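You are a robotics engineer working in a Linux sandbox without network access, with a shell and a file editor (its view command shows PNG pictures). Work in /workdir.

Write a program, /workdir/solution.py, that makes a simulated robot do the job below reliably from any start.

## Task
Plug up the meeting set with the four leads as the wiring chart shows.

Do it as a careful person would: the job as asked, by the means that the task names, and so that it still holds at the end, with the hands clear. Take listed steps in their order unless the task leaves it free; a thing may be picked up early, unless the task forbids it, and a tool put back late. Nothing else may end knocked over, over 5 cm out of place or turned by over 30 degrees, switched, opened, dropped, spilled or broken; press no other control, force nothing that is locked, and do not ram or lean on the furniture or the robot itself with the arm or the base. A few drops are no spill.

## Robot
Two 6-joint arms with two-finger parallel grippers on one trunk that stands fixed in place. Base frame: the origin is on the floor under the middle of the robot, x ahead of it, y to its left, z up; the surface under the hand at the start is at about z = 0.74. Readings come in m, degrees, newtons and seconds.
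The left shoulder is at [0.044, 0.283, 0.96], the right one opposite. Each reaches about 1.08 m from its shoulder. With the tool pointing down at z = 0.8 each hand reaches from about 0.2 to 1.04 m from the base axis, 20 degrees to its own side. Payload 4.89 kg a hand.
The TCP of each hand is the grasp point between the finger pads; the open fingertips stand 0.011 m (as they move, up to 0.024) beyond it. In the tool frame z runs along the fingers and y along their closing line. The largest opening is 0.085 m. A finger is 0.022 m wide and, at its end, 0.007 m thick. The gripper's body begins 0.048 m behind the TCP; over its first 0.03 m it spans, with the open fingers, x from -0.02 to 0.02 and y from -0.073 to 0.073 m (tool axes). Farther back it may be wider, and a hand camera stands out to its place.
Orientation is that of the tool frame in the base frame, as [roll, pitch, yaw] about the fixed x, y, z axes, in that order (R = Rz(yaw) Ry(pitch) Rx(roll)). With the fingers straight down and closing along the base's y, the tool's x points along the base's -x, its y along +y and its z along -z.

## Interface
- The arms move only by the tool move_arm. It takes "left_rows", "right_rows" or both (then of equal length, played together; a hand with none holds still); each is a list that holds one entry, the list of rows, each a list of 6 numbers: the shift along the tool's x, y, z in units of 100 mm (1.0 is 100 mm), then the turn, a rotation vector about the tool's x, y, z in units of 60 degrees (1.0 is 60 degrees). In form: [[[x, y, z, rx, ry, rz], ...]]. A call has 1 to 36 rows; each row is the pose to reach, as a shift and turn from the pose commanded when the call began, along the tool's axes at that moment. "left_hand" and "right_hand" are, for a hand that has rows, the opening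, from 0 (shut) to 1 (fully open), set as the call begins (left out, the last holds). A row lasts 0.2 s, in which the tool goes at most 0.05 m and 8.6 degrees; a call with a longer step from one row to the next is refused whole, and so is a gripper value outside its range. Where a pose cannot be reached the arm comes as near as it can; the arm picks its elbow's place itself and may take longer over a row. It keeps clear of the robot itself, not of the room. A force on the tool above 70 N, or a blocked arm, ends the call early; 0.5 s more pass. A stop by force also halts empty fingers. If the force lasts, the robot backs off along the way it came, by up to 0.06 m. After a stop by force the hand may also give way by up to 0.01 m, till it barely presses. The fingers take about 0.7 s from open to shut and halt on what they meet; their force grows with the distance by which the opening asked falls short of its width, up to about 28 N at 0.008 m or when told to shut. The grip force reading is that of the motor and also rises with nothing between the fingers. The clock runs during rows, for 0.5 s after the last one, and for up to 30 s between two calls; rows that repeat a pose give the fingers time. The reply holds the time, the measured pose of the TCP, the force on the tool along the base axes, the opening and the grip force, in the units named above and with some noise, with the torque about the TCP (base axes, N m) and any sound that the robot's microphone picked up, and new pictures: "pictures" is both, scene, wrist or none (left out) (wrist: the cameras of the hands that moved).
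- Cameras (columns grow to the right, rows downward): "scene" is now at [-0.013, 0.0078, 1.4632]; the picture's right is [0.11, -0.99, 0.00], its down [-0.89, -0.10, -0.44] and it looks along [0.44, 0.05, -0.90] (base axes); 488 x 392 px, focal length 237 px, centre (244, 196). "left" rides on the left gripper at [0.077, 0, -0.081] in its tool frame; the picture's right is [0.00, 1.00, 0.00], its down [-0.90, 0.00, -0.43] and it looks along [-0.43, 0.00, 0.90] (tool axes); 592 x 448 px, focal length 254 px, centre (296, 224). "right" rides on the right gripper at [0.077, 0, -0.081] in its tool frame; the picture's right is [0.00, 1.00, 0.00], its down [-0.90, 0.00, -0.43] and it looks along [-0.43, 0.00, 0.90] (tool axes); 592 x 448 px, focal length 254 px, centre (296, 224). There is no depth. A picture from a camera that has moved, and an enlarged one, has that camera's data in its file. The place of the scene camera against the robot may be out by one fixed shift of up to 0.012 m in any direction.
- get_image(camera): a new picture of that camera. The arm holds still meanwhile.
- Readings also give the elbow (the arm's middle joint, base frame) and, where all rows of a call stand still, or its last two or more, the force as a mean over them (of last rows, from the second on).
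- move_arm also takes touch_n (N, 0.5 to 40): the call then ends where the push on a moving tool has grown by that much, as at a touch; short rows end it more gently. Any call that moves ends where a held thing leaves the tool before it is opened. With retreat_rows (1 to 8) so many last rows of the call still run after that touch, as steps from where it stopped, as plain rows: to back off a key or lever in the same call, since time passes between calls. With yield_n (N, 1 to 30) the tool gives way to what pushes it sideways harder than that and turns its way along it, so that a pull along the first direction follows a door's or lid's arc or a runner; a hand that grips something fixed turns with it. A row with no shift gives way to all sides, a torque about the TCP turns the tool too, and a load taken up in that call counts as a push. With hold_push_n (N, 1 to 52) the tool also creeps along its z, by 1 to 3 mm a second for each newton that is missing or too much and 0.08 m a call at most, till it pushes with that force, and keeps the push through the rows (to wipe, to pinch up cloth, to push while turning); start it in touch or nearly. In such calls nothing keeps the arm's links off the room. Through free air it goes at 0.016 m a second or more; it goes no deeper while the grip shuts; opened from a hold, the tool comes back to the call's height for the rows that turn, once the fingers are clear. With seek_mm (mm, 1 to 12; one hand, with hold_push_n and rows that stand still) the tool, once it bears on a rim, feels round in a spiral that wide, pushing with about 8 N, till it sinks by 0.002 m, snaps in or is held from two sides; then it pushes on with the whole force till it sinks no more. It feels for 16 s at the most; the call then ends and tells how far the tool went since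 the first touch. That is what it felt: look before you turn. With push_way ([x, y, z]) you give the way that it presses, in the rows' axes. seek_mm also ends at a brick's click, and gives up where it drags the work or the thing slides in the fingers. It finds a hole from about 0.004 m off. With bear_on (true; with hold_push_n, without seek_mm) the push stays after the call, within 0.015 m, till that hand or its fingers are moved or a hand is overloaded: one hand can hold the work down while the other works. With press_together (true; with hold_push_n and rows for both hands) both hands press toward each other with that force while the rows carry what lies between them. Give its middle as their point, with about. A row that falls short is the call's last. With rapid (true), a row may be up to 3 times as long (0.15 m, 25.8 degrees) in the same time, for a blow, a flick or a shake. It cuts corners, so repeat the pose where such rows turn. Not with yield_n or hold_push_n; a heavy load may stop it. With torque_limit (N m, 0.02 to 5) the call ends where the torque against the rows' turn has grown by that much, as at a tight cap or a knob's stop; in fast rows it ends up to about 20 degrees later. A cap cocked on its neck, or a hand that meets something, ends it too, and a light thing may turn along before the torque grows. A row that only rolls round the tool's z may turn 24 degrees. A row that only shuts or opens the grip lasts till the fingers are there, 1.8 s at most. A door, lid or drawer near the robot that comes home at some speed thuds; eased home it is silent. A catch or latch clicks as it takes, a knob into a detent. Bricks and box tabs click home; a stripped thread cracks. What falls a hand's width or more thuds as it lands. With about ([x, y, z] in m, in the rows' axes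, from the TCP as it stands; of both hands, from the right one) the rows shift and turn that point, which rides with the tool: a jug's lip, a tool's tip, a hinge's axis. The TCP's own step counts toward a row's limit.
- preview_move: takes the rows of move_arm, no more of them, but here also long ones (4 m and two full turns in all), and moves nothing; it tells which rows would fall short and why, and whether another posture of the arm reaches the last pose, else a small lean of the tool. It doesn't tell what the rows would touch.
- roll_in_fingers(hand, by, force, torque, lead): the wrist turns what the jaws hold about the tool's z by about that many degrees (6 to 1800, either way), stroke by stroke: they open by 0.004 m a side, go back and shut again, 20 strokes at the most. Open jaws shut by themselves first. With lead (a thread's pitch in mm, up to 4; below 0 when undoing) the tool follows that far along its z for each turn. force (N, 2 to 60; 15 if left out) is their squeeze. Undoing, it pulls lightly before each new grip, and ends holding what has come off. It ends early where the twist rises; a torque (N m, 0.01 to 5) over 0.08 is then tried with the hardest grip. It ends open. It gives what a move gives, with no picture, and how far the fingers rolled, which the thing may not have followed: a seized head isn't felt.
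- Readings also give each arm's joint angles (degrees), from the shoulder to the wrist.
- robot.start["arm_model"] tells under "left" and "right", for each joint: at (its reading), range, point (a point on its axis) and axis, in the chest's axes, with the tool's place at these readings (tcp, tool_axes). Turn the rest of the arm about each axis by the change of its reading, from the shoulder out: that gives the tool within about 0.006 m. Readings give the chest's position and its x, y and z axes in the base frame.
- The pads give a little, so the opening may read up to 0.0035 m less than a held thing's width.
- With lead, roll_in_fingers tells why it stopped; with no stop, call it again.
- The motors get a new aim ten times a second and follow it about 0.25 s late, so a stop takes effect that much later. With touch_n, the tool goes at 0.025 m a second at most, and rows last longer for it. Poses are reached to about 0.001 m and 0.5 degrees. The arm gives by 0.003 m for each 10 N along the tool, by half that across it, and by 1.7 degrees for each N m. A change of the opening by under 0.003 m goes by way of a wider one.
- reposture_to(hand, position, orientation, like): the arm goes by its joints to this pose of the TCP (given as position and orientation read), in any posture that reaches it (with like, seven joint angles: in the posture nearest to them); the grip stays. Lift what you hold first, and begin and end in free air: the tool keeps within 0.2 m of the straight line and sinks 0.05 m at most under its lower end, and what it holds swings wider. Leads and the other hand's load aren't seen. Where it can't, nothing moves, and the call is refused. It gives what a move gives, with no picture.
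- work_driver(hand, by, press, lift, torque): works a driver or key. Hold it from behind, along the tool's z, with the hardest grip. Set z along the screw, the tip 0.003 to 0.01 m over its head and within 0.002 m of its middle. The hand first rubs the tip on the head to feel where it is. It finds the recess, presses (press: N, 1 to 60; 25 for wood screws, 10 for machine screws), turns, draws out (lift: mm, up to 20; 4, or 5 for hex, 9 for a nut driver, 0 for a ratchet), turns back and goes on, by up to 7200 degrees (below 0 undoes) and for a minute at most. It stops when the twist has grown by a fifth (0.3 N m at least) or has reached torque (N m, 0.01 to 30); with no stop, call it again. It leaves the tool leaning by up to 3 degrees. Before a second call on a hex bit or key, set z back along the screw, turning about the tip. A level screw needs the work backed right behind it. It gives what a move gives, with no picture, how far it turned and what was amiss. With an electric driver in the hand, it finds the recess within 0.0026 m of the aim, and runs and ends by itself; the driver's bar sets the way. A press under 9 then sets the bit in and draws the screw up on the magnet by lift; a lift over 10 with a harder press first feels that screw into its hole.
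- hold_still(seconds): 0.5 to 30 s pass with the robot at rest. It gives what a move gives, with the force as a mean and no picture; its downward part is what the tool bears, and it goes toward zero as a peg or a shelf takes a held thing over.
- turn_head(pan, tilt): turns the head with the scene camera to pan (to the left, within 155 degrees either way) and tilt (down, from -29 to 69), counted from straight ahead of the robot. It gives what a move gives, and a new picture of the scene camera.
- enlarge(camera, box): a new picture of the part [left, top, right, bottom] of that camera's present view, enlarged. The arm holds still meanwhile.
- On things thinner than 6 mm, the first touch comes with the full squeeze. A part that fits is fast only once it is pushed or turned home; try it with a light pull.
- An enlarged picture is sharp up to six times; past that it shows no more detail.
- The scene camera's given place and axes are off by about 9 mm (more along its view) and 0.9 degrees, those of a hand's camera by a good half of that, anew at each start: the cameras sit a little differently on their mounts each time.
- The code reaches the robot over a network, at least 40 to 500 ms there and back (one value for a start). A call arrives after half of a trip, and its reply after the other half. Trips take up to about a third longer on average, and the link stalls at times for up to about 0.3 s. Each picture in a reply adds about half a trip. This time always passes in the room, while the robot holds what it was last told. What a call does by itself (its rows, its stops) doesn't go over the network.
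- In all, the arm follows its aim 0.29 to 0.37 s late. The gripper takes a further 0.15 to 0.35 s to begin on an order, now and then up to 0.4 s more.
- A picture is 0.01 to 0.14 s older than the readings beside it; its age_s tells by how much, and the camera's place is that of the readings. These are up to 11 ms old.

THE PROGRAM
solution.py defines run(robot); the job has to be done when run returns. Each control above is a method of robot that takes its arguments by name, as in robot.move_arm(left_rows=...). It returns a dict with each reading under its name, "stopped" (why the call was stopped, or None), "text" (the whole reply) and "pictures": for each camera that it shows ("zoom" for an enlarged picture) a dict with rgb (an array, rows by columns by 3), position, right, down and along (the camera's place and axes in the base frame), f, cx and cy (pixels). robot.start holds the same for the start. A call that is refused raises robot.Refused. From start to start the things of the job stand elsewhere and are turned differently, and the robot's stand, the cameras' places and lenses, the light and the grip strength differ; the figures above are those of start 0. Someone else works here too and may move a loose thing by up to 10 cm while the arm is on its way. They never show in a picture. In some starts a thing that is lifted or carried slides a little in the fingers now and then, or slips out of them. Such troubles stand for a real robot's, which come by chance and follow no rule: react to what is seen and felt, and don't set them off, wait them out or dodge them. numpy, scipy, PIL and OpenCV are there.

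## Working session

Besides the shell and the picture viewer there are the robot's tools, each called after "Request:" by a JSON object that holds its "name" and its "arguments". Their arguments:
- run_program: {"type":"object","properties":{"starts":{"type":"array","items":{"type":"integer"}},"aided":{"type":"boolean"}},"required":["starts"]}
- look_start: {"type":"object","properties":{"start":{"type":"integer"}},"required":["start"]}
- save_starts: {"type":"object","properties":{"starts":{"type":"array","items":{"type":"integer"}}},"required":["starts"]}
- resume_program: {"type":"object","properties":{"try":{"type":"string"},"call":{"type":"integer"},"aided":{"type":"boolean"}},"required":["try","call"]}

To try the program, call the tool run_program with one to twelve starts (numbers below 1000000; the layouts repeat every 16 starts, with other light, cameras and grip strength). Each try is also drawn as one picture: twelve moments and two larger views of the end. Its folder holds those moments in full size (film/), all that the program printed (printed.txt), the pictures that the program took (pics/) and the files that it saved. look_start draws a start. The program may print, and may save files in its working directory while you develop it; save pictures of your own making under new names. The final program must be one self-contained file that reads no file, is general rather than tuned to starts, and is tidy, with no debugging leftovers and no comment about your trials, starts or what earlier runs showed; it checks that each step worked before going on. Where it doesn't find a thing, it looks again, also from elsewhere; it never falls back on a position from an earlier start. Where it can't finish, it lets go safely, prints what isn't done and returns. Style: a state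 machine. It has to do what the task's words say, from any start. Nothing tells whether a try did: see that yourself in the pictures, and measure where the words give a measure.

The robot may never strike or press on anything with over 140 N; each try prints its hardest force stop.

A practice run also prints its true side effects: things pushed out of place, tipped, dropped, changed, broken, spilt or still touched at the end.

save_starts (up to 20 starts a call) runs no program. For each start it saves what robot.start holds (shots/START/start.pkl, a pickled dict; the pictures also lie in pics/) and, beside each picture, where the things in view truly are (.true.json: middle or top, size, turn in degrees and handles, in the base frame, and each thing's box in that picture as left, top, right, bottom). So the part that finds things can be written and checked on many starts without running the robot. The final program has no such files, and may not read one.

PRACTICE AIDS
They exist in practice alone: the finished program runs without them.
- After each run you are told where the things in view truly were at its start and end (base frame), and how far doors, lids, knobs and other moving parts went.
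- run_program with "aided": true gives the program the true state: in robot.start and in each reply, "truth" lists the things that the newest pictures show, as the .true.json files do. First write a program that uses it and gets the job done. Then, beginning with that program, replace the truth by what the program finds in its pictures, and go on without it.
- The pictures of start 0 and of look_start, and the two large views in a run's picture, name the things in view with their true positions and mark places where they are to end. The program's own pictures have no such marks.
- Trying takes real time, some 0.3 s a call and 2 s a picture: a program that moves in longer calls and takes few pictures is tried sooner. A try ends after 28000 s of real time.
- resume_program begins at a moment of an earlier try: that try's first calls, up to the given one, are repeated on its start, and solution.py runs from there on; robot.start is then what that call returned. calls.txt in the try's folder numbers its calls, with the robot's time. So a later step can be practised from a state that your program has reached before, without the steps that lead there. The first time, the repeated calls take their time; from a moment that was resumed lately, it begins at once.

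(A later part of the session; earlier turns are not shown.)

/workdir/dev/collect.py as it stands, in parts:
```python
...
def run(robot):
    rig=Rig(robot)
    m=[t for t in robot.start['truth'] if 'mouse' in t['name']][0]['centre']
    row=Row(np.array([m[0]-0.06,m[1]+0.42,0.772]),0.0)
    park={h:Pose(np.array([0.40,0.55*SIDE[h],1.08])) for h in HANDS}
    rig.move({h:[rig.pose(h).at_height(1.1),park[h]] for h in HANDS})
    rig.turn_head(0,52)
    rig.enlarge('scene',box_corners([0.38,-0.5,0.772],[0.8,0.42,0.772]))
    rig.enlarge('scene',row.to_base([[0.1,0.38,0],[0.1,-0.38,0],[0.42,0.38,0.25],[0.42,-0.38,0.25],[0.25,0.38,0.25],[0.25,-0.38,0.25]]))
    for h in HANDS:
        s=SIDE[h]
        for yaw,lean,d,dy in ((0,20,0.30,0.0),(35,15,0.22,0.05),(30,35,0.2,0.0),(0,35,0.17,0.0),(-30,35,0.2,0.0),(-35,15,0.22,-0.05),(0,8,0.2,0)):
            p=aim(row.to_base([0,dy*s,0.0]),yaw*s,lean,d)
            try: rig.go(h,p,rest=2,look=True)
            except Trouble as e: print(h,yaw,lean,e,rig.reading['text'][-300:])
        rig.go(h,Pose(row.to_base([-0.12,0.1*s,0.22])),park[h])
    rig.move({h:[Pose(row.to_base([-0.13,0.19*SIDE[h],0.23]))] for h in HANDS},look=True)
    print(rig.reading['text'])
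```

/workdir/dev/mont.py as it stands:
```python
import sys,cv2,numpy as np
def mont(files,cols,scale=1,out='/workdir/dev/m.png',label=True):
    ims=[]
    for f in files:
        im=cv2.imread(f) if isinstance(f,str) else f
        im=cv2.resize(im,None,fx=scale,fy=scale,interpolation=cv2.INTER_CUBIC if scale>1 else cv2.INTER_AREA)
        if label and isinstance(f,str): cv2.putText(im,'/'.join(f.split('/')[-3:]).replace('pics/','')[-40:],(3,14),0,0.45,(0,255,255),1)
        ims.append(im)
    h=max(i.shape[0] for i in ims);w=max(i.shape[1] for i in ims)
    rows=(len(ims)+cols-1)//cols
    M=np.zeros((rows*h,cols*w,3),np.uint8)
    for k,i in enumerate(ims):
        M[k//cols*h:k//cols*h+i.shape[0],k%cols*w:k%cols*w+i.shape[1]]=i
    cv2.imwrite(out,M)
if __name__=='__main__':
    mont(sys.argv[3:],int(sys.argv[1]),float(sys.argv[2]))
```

Request:
{"name": "run_program", "arguments": {"starts": [16,17,18,19], "aided": true}}

```text
start 16: the program ran to its end; ended at 49 s after 21 calls; force stops 0; side effects: none; picture: runs/009_start16/film.png
truly, at the start (base frame, m): blue lead middle [0.317, 0.065, 0.743]; blue plug middle [0.415, 0.101, 0.746], turned -85.0 degrees; blue plug middle [0.423, 0.011, 0.746], turned -85.0 degrees; yellow lead middle [0.237, 0.23, 0.743]; yellow plug middle [0.335, 0.28, 0.745], turned -87.0 degrees; yellow plug middle [0.34, 0.19, 0.745], turned -87.0 degrees; red lead middle [0.275, -0.165, 0.743]; red plug middle [0.385, -0.177, 0.745], turned -120.0 degrees; red plug middle [0.34, -0.255, 0.745], turned -120.0 degrees; green lead middle [0.236, -0.083, 0.745]; green plug middle [0.302, 0.006, 0.746], turned -60.0 degrees; green plug middle [0.347, -0.072, 0.746], turned -61.0 degrees; wiring chart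 middle [0.683, 0.0, 0.873], turned -103.0 degrees; grey travel mouse middle [0.51, -0.395, 0.751], turned -82.0 degrees; blue mailer left inner wall middle [0.343, -0.401, 0.741], turned to 0.0 degrees (shut 90.0, open 0.0)
truly, at the end (base frame, m): blue lead middle [0.317, 0.065, 0.743]; blue plug middle [0.415, 0.101, 0.746], turned -85.0 degrees; blue plug middle [0.423, 0.011, 0.746], turned -85.0 degrees; yellow lead middle [0.237, 0.23, 0.743]; yellow plug middle [0.335, 0.28, 0.745], turned -87.0 degrees; yellow plug middle [0.34, 0.19, 0.745], turned -87.0 degrees; red lead middle [0.275, -0.165, 0.743]; red plug middle [0.385, -0.177, 0.745], turned -120.0 degrees; red plug middle [0.34, -0.255, 0.745], turned -120.0 degrees; green lead middle [0.236, -0.083, 0.745]; green plug middle [0.302, 0.006, 0.746], turned -60.0 degrees; green plug middle [0.347, -0.072, 0.746], turned -61.0 degrees; blue mailer left inner wall middle [0.343, -0.401, 0.741], turned to 0.0 degrees (shut 90.0, open 0.0); blue mailer left wall top middle [0.343, -0.435, 0.741], turned to 0.0 degrees (shut 90.0, open 0.0); grey travel mouse middle [0.51, -0.395, 0.751], turned -82.0 degrees; blue mailer left outer wall middle [0.343, -0.47, 0.741], turned to -0.0 degrees (shut 90.0, open 0.0)
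truly, parts that move: blue mailer left inner wall turns from 90 (shut) to 0 (open) degrees: 0 at the start, 0 to 0 on the way, 0 at the end; blue mailer back wall turns from 90 (shut) to 0 (open) degrees: -0 at the start, -0 to -0 on the way, -0 at the end; blue mailer left back ear turns from 90 (shut) to 0 (open) degrees: 0 at the start, 0 to 0 on the way, 0 at the end; blue mailer left outer wall turns from 90 (shut) to 0 (open) degrees: -0 at the start, -0 to -0 on the way, -0 at the end; blue mailer left wall top turns from 90 (shut) to 0 (open) degrees: 0 at the start, 0 to 0 on the way, 0 at the end
t: 49.1
left_position: [0.3206, 0.2143, 1.0023]
left_orientation: [-179.8, 0.2, -179.9]
left_ft_force: [-0.1, 0.8, 0.3]
left_ft_torque: [0.03, 0.0, -0.03]
left_gripper_width: 0.0852
left_finger_force: 0.0
left_joint angles: [14.4, -24.4, 0.0, 129.6, 105.5, 89.9, 14.5]
left_elbow: [-0.109, 0.4576, 1.3485]
right_position: [0.3191, -0.1654, 1.0006]
right_orientation: [-179.8, -0.1, 179.8]
right_ft_force: [-1.0, 0.2, -0.1]
right_ft_torque: [-0.04, 0.0, -0.01]
right_gripper_width: 0.0853
right_finger_force: 0.0
right_joint angles: [22.9, -18.4, 0.0, 126.3, 107.6, 90.1, 23.1]
right_elbow: [-0.0679, -0.4673, 1.3616]
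left joints allow a turn about the tool's z of: [190.0, -160.0]
right joints allow a turn about the tool's z of: [150.0, -190.0]
chest position: [-0.0001, -0.0002, 0.9599]
chest axes: [[1.0, 0.0, 0.0], [0.0, 1.0, 0.0], [0.0, 0.0, 1.0]]
head pan, tilt: [0.1, 51.9]

start 17: the program ran to its end; ended at 57 s after 21 calls; force stops 0; side effects: none; picture: runs/009_start17/film.png
truly, at the start (base frame, m): blue lead middle [0.352, -0.047, 0.743]; blue plug middle [0.46, -0.019, 0.746], turned -99.0 degrees; blue plug middle [0.446, -0.108, 0.746], turned -99.0 degrees; yellow lead middle [0.319, 0.107, 0.743]; yellow plug middle [0.411, 0.167, 0.745], turned -81.0 degrees; yellow plug middle [0.426, 0.078, 0.745], turned -81.0 degrees; red lead middle [0.367, -0.311, 0.743]; red plug middle [0.467, -0.263, 0.745], turned -88.0 degrees; red plug middle [0.47, -0.353, 0.745], turned -88.0 degrees; green lead middle [0.27, -0.073, 0.744]; green plug middle [0.377, -0.044, 0.746], turned -99.0 degrees; green plug middle [0.363, -0.134, 0.746], turned -99.0 degrees; grey travel mouse middle [0.56, -0.545, 0.751], turned -82.0 degrees; wiring chart middle [0.741, -0.208, 0.873], turned -84.0 degrees; blue mailer left lid wing middle [0.573, -0.639, 0.741], turned to 0.0 degrees (shut 90.0, open 0.0); blue mailer left back ear middle [0.482, -0.629, 0.741], turned to 0.0 degrees (shut 90.0, open 0.0)
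truly, at the end (base frame, m): blue lead middle [0.352, -0.047, 0.743]; blue plug middle [0.46, -0.019, 0.746], turned -99.0 degrees; blue plug middle [0.446, -0.108, 0.746], turned -99.0 degrees; yellow lead middle [0.319, 0.107, 0.743]; yellow plug middle [0.411, 0.167, 0.745], turned -81.0 degrees; yellow plug middle [0.426, 0.078, 0.745], turned -81.0 degrees; red lead middle [0.367, -0.311, 0.743]; red plug middle [0.467, -0.263, 0.745], turned -88.0 degrees; red plug middle [0.47, -0.353, 0.745], turned -88.0 degrees; green lead middle [0.27, -0.073, 0.744]; green plug middle [0.377, -0.044, 0.746], turned -99.0 degrees; green plug middle [0.363, -0.134, 0.746], turned -99.0 degrees; blue mailer left inner wall middle [0.393, -0.551, 0.741], turned to 0.0 degrees (shut 90.0, open 0.0); blue mailer left wall top middle [0.393, -0.585, 0.741], turned to 0.0 degrees (shut 90.0, open 0.0); grey travel mouse middle [0.56, -0.545, 0.751], turned -82.0 degrees; blue mailer left outer wall middle [0.393, -0.62, 0.741], turned to -0.0 degrees (shut 90.0, open 0.0)
truly, parts that move: blue mailer left lid wing turns from 90 (shut) to 0 (open) degrees: 0 at the start, 0 to 0 on the way, 0 at the end; blue mailer left back ear turns from 90 (shut) to 0 (open) degrees: 0 at the start, 0 to 0 on the way, 0 at the end; blue mailer left inner wall turns from 90 (shut) to 0 (open) degrees: 0 at the start, 0 to 0 on the way, 0 at the end; blue mailer left wall top turns from 90 (shut) to 0 (open) degrees: 0 at the start, 0 to 0 on the way, 0 at the end; blue mailer left outer wall turns from 90 (shut) to 0 (open) degrees: -0 at the start, -0 to -0 on the way, -0 at the end
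t: 56.5
left_position: [0.3704, 0.0663, 1.0002]
left_orientation: [-180.0, -0.2, -180.0]
left_ft_force: [0.0, -0.5, 0.5]
left_ft_torque: [-0.03, 0.0, 0.0]
left_gripper_width: 0.085
left_finger_force: 0.1
left_joint angles: [32.1, -1.8, 0.0, 113.1, 111.0, 89.9, 32.1]
left_elbow: [0.0448, 0.4208, 1.3837]
right_position: [0.3693, -0.3156, 1.0001]
right_orientation: [179.9, 0.2, -180.0]
right_ft_force: [0.3, 0.1, 0.1]
right_ft_torque: [-0.02, 0.02, -0.04]
right_gripper_width: 0.0852
right_finger_force: 0.1
right_joint angles: [-5.7, -25.3, 0.0, 130.4, 105.3, 89.9, -5.6]
right_elbow: [-0.1211, -0.3962, 1.3437]
left joints allow a turn about the tool's z of: [200.0, -140.0]
right joints allow a turn about the tool's z of: [180.0, -170.0]
chest position: [0.0, -0.0002, 0.9601]
chest axes: [[1.0, -0.0001, 0.0], [0.0001, 1.0, -0.0001], [0.0, 0.0001, 1.0]]
head pan, tilt: [0.0, 51.9]

start 18: the program ran to its end; ended at 50 s after 21 calls; force stops 0; side effects: none; picture: runs/009_start18/film.png
truly, at the start (base frame, m): blue lead middle [0.466, -0.026, 0.743]; blue plug middle [0.568, 0.015, 0.746], turned -89.0 degrees; blue plug middle [0.57, -0.075, 0.746], turned -89.0 degrees; yellow lead middle [0.462, 0.18, 0.743]; yellow plug middle [0.571, 0.194, 0.745], turned -106.0 degrees; yellow plug middle [0.546, 0.108, 0.745], turned -106.0 degrees; red lead middle [0.383, -0.287, 0.743]; red plug middle [0.48, -0.233, 0.745], turned -84.0 degrees; red plug middle [0.489, -0.322, 0.745], turned -84.0 degrees; green lead middle [0.391, -0.17, 0.743]; green plug middle [0.468, -0.09, 0.746], turned -68.0 degrees; green plug middle [0.502, -0.173, 0.746], turned -68.0 degrees; grey travel mouse middle [0.66, -0.495, 0.751], turned -82.0 degrees; blue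 mailer left inner wall middle [0.493, -0.501, 0.741], turned to 0.0 degrees (shut 90.0, open 0.0); blue mailer left wall top middle [0.493, -0.535, 0.741], turned to 0.0 degrees (shut 90.0, open 0.0); blue mailer left back ear middle [0.582, -0.579, 0.741], turned to 0.0 degrees (shut 90.0, open 0.0)
truly, at the end (base frame, m): blue lead middle [0.466, -0.026, 0.743]; blue plug middle [0.568, 0.015, 0.746], turned -89.0 degrees; blue plug middle [0.57, -0.075, 0.746], turned -89.0 degrees; yellow lead middle [0.462, 0.18, 0.743]; yellow plug middle [0.571, 0.194, 0.745], turned -106.0 degrees; yellow plug middle [0.546, 0.108, 0.745], turned -106.0 degrees; red lead middle [0.383, -0.287, 0.743]; red plug middle [0.48, -0.233, 0.745], turned -84.0 degrees; red plug middle [0.489, -0.322, 0.745], turned -84.0 degrees; green lead middle [0.391, -0.17, 0.743]; green plug middle [0.468, -0.09, 0.746], turned -68.0 degrees; green plug middle [0.502, -0.173, 0.746], turned -68.0 degrees; blue mailer left inner wall middle [0.493, -0.501, 0.741], turned to 0.0 degrees (shut 90.0, open 0.0); blue mailer left wall top middle [0.493, -0.535, 0.741], turned to 0.0 degrees (shut 90.0, open 0.0); grey travel mouse middle [0.66, -0.495, 0.751], turned -82.0 degrees; blue mailer left outer wall middle [0.493, -0.57, 0.741], turned to -0.0 degrees (shut 90.0, open 0.0)
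truly, parts that move: blue mailer left inner wall turns from 90 (shut) to 0 (open) degrees: 0 at the start, 0 to 0 on the way, 0 at the end; blue mailer left wall top turns from 90 (shut) to 0 (open) degrees: 0 at the start, 0 to 0 on the way, 0 at the end; blue mailer left back ear turns from 90 (shut) to 0 (open) degrees: 0 at the start, 0 to 0 on the way, 0 at the end; blue mailer left front ear turns from 90 (shut) to 0 (open) degrees: -0 at the start, -0 to -0 on the way, -0 at the end; blue mailer left outer wall turns from 90 (shut) to 0 (open) degrees: -0 at the start, -0 to -0 on the way, -0 at the end
t: 49.8
left_position: [0.47, 0.1158, 0.9974]
left_orientation: [179.9, -0.1, 180.0]
left_ft_force: [-0.6, 0.2, 0.0]
left_ft_torque: [0.0, -0.01, -0.05]
left_gripper_width: 0.0854
left_finger_force: 0.1
left_joint angles: [21.4, 3.9, 0.0, 107.7, 111.5, 90.1, 21.4]
left_elbow: [0.0827, 0.4017, 1.3821]
right_position: [0.469, -0.2646, 0.9984]
right_orientation: [180.0, -0.1, -179.9]
right_ft_force: [-0.2, 0.1, 0.3]
right_ft_torque: [0.01, 0.01, 0.01]
right_gripper_width: 0.0851
right_finger_force: 0.2
right_joint angles: [3.0, -6.6, 0.0, 117.7, 111.1, 90.0, 2.9]
right_elbow: [0.0114, -0.4171, 1.3819]
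left joints allow a turn about the tool's z of: [190.0, -150.0]
right joints allow a turn about the tool's z of: [170.0, -170.0]
chest position: [-0.0001, -0.0001, 0.9599]
chest axes: [[1.0, -0.0001, 0.0], [0.0001, 1.0, -0.0001], [0.0, 0.0001, 1.0]]
head pan, tilt: [0.1, 52.1]

start 19: the program ran to its end; ended at 60 s after 21 calls; force stops 0; side effects: none; picture: runs/009_start19/film.png
truly, at the start (base frame, m): blue lead middle [0.462, 0.025, 0.743]; blue plug middle [0.554, 0.089, 0.746], turned -79.0 degrees; blue plug middle [0.572, 0.001, 0.746], turned -79.0 degrees; yellow lead middle [0.45, 0.201, 0.743]; yellow plug middle [0.555, 0.235, 0.745], turned -96.0 degrees; yellow plug middle [0.546, 0.145, 0.745], turned -96.0 degrees; red lead middle [0.454, -0.262, 0.743]; red plug middle [0.564, -0.253, 0.745], turned -109.0 degrees; red plug middle [0.535, -0.338, 0.745], turned -109.0 degrees; green lead middle [0.46, -0.119, 0.743]; green plug middle [0.561, -0.074, 0.746], turned -90.0 degrees; green plug middle [0.562, -0.164, 0.746], turned -90.0 degrees; wiring chart middle [0.884, 0.066, 0.873], turned -100.0 degrees; blue mailer left inner wall middle [0.543, -0.451, 0.741], turned to 0.0 degrees (shut 90.0, open 0.0); grey travel mouse middle [0.71, -0.445, 0.751], turned -82.0 degrees; blue mailer left wall top middle [0.543, -0.485, 0.741], turned to 0.0 degrees (shut 90.0, open 0.0)
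truly, at the end (base frame, m): blue lead middle [0.462, 0.025, 0.743]; blue plug middle [0.554, 0.089, 0.746], turned -79.0 degrees; blue plug middle [0.572, 0.001, 0.746], turned -79.0 degrees; yellow lead middle [0.45, 0.201, 0.743]; yellow plug middle [0.555, 0.235, 0.745], turned -96.0 degrees; yellow plug middle [0.546, 0.145, 0.745], turned -96.0 degrees; red lead middle [0.454, -0.262, 0.743]; red plug middle [0.564, -0.253, 0.745], turned -109.0 degrees; red plug middle [0.535, -0.338, 0.745], turned -109.0 degrees; green lead middle [0.46, -0.119, 0.743]; green plug middle [0.561, -0.074, 0.746], turned -90.0 degrees; green plug middle [0.562, -0.164, 0.746], turned -90.0 degrees; blue mailer left inner wall middle [0.543, -0.451, 0.741], turned to 0.0 degrees (shut 90.0, open 0.0); blue mailer left wall top middle [0.543, -0.485, 0.741], turned to 0.0 degrees (shut 90.0, open 0.0); grey travel mouse middle [0.71, -0.445, 0.751], turned -82.0 degrees; blue mailer left outer wall middle [0.543, -0.52, 0.741], turned to -0.0 degrees (shut 90.0, open 0.0)
truly, parts that move: blue mailer left inner wall turns from 90 (shut) to 0 (open) degrees: 0 at the start, 0 to 0 on the way, 0 at the end; blue mailer left wall top turns from 90 (shut) to 0 (open) degrees: 0 at the start, 0 to 0 on the way, 0 at the end; blue mailer left front ear turns from 90 (shut) to 0 (open) degrees: -0 at the start, -0 to -0 on the way, -0 at the end; blue mailer front wall turns from 90 (shut) to 0 (open) degrees: 0 at the start, 0 to 0 on the way, 0 at the end; blue mailer left outer wall turns from 90 (shut) to 0 (open) degrees: -0 at the start, -0 to -0 on the way, -0 at the end
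t: 59.6
left_position: [0.5204, 0.1667, 1.0032]
left_orientation: [179.9, -0.1, -179.7]
left_ft_force: [-0.6, 0.3, 0.1]
left_ft_torque: [-0.01, -0.01, 0.01]
left_gripper_width: 0.0851
left_finger_force: 0.0
left_joint angles: [14.1, 5.6, 0.0, 105.0, 110.4, 90.0, 14.4]
left_elbow: [0.096, 0.4049, 1.3851]
right_position: [0.5222, -0.2164, 1.0027]
right_orientation: [-179.8, -0.1, 179.6]
right_ft_force: [0.1, 0.0, 0.1]
right_ft_torque: [-0.02, 0.01, -0.01]
right_gripper_width: 0.085
right_finger_force: 0.0
right_joint angles: [8.5, 2.9, 0.0, 108.0, 110.7, 90.1, 8.8]
right_elbow: [0.0791, -0.4116, 1.3833]
left joints allow a turn about the tool's z of: [190.0, -160.0]
right joints allow a turn about the tool's z of: [160.0, -180.0]
chest position: [0.0003, -0.0001, 0.96]
chest axes: [[1.0, 0.0, 0.0], [0.0, 1.0, 0.0001], [0.0, -0.0001, 1.0]]
head pan, tilt: [-0.1, 52.0]
```

```bash
cd /workdir; d=$(ls -d runs/* | tail -1); python3 dev/mont.py 4 0.75 $(ls $d/pics/*.png | sed -n 4,30p)
```

```text
(no output)
```

View /workdir/dev/m.png

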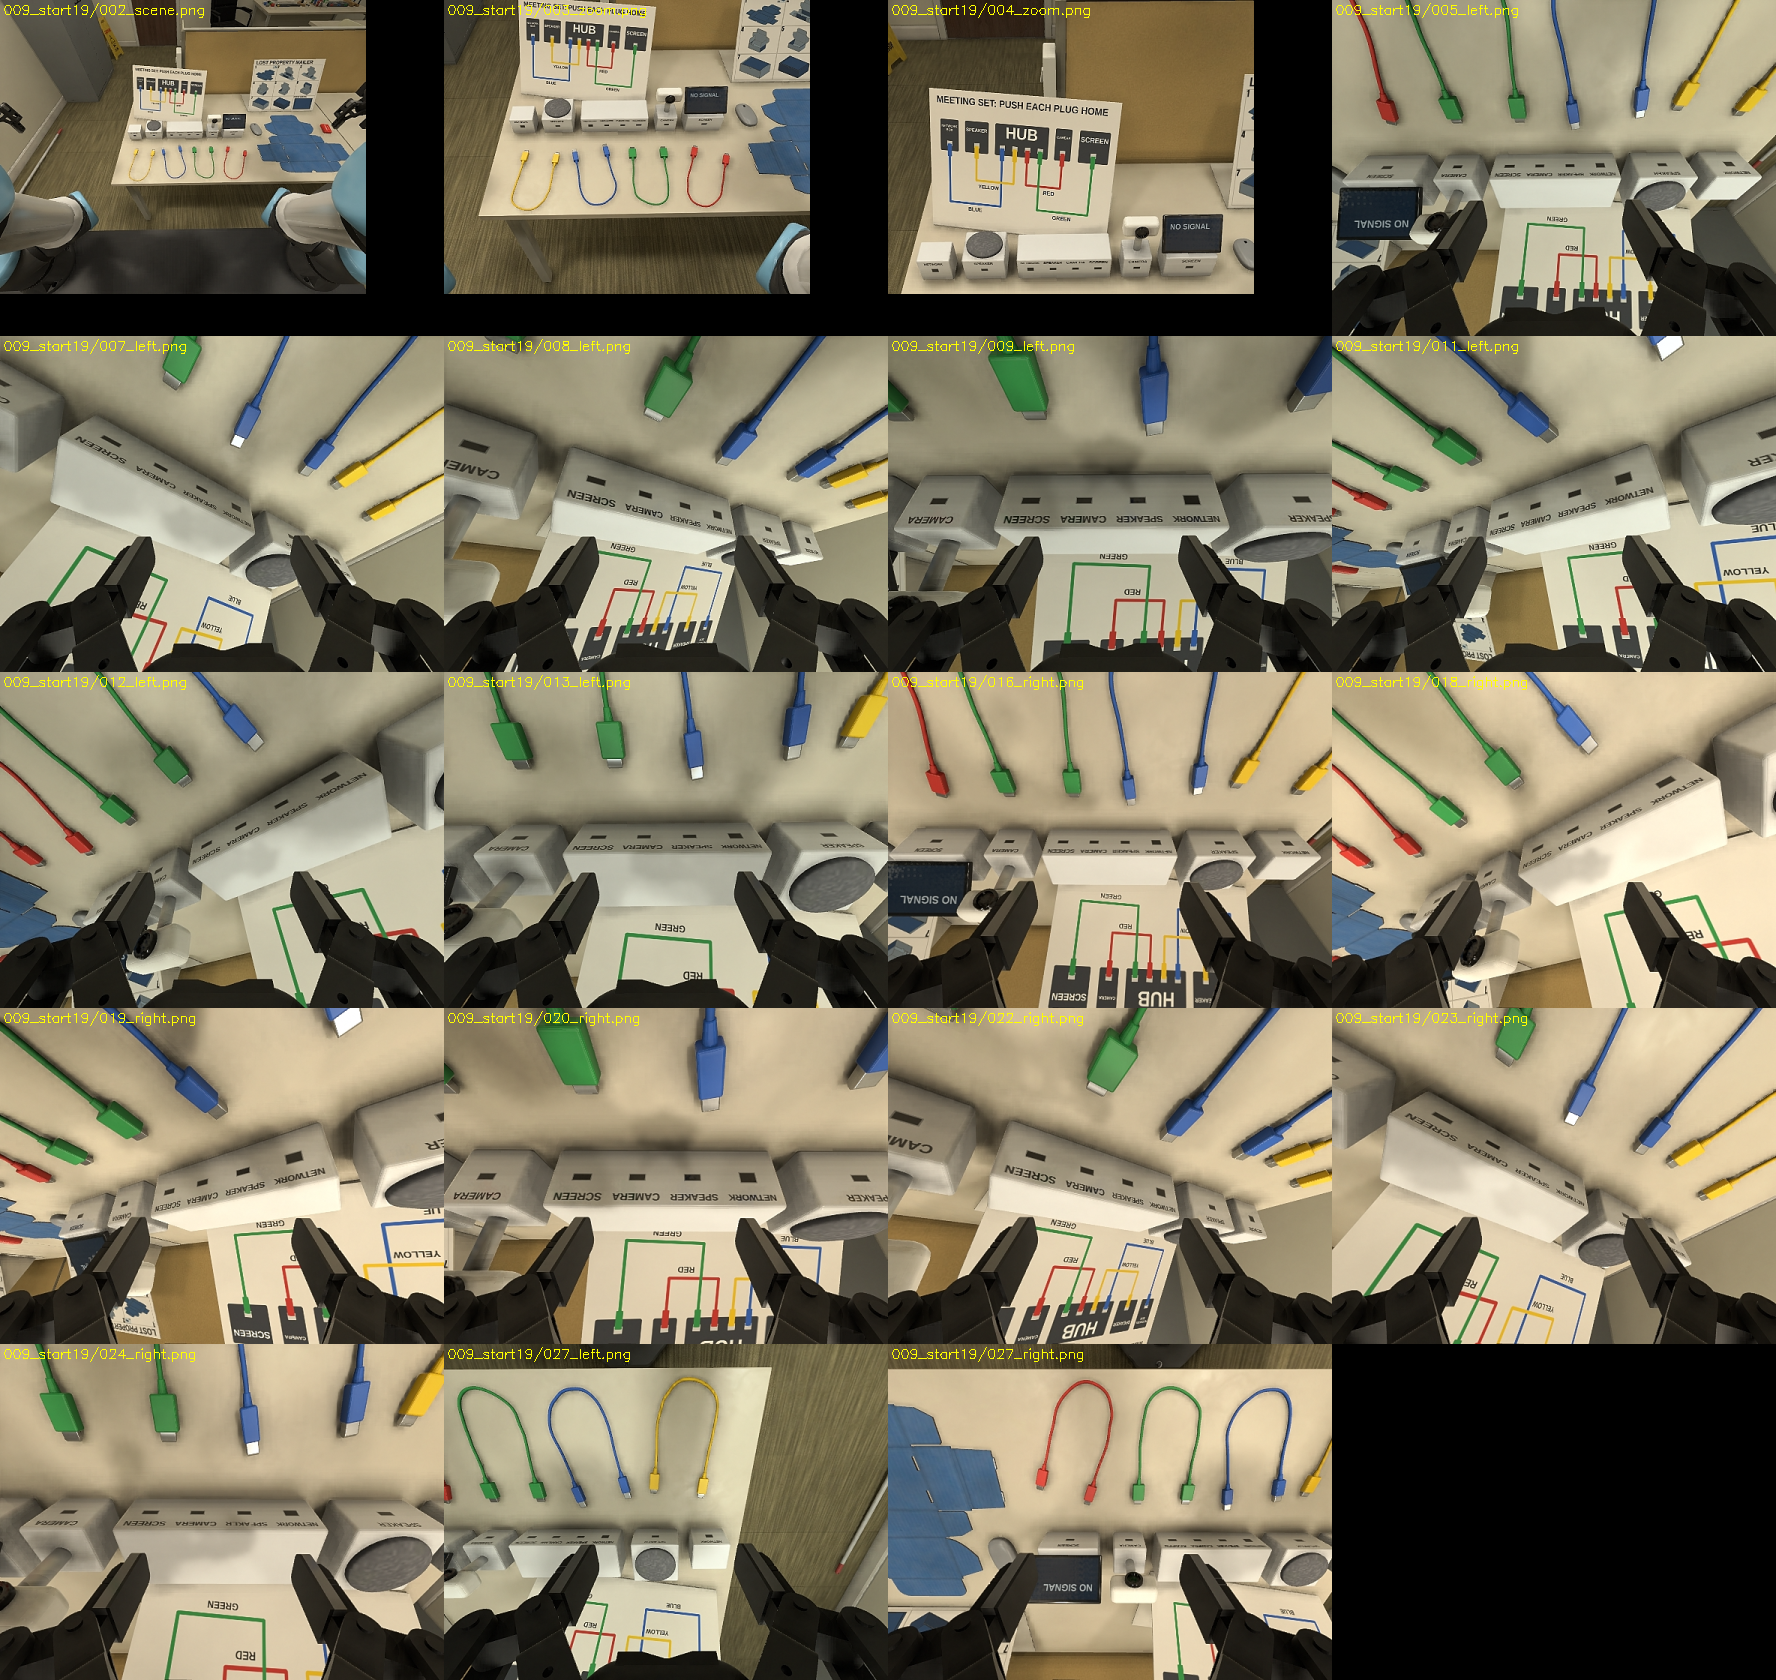

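```bash
cd /workdir; sed -i "s/^    print(rig.reading\['text'\])$//" dev/collect.py; cat src/a_head.py src/b_rig.py dev/collect.py > solution.py
```

```text
(no output)
```

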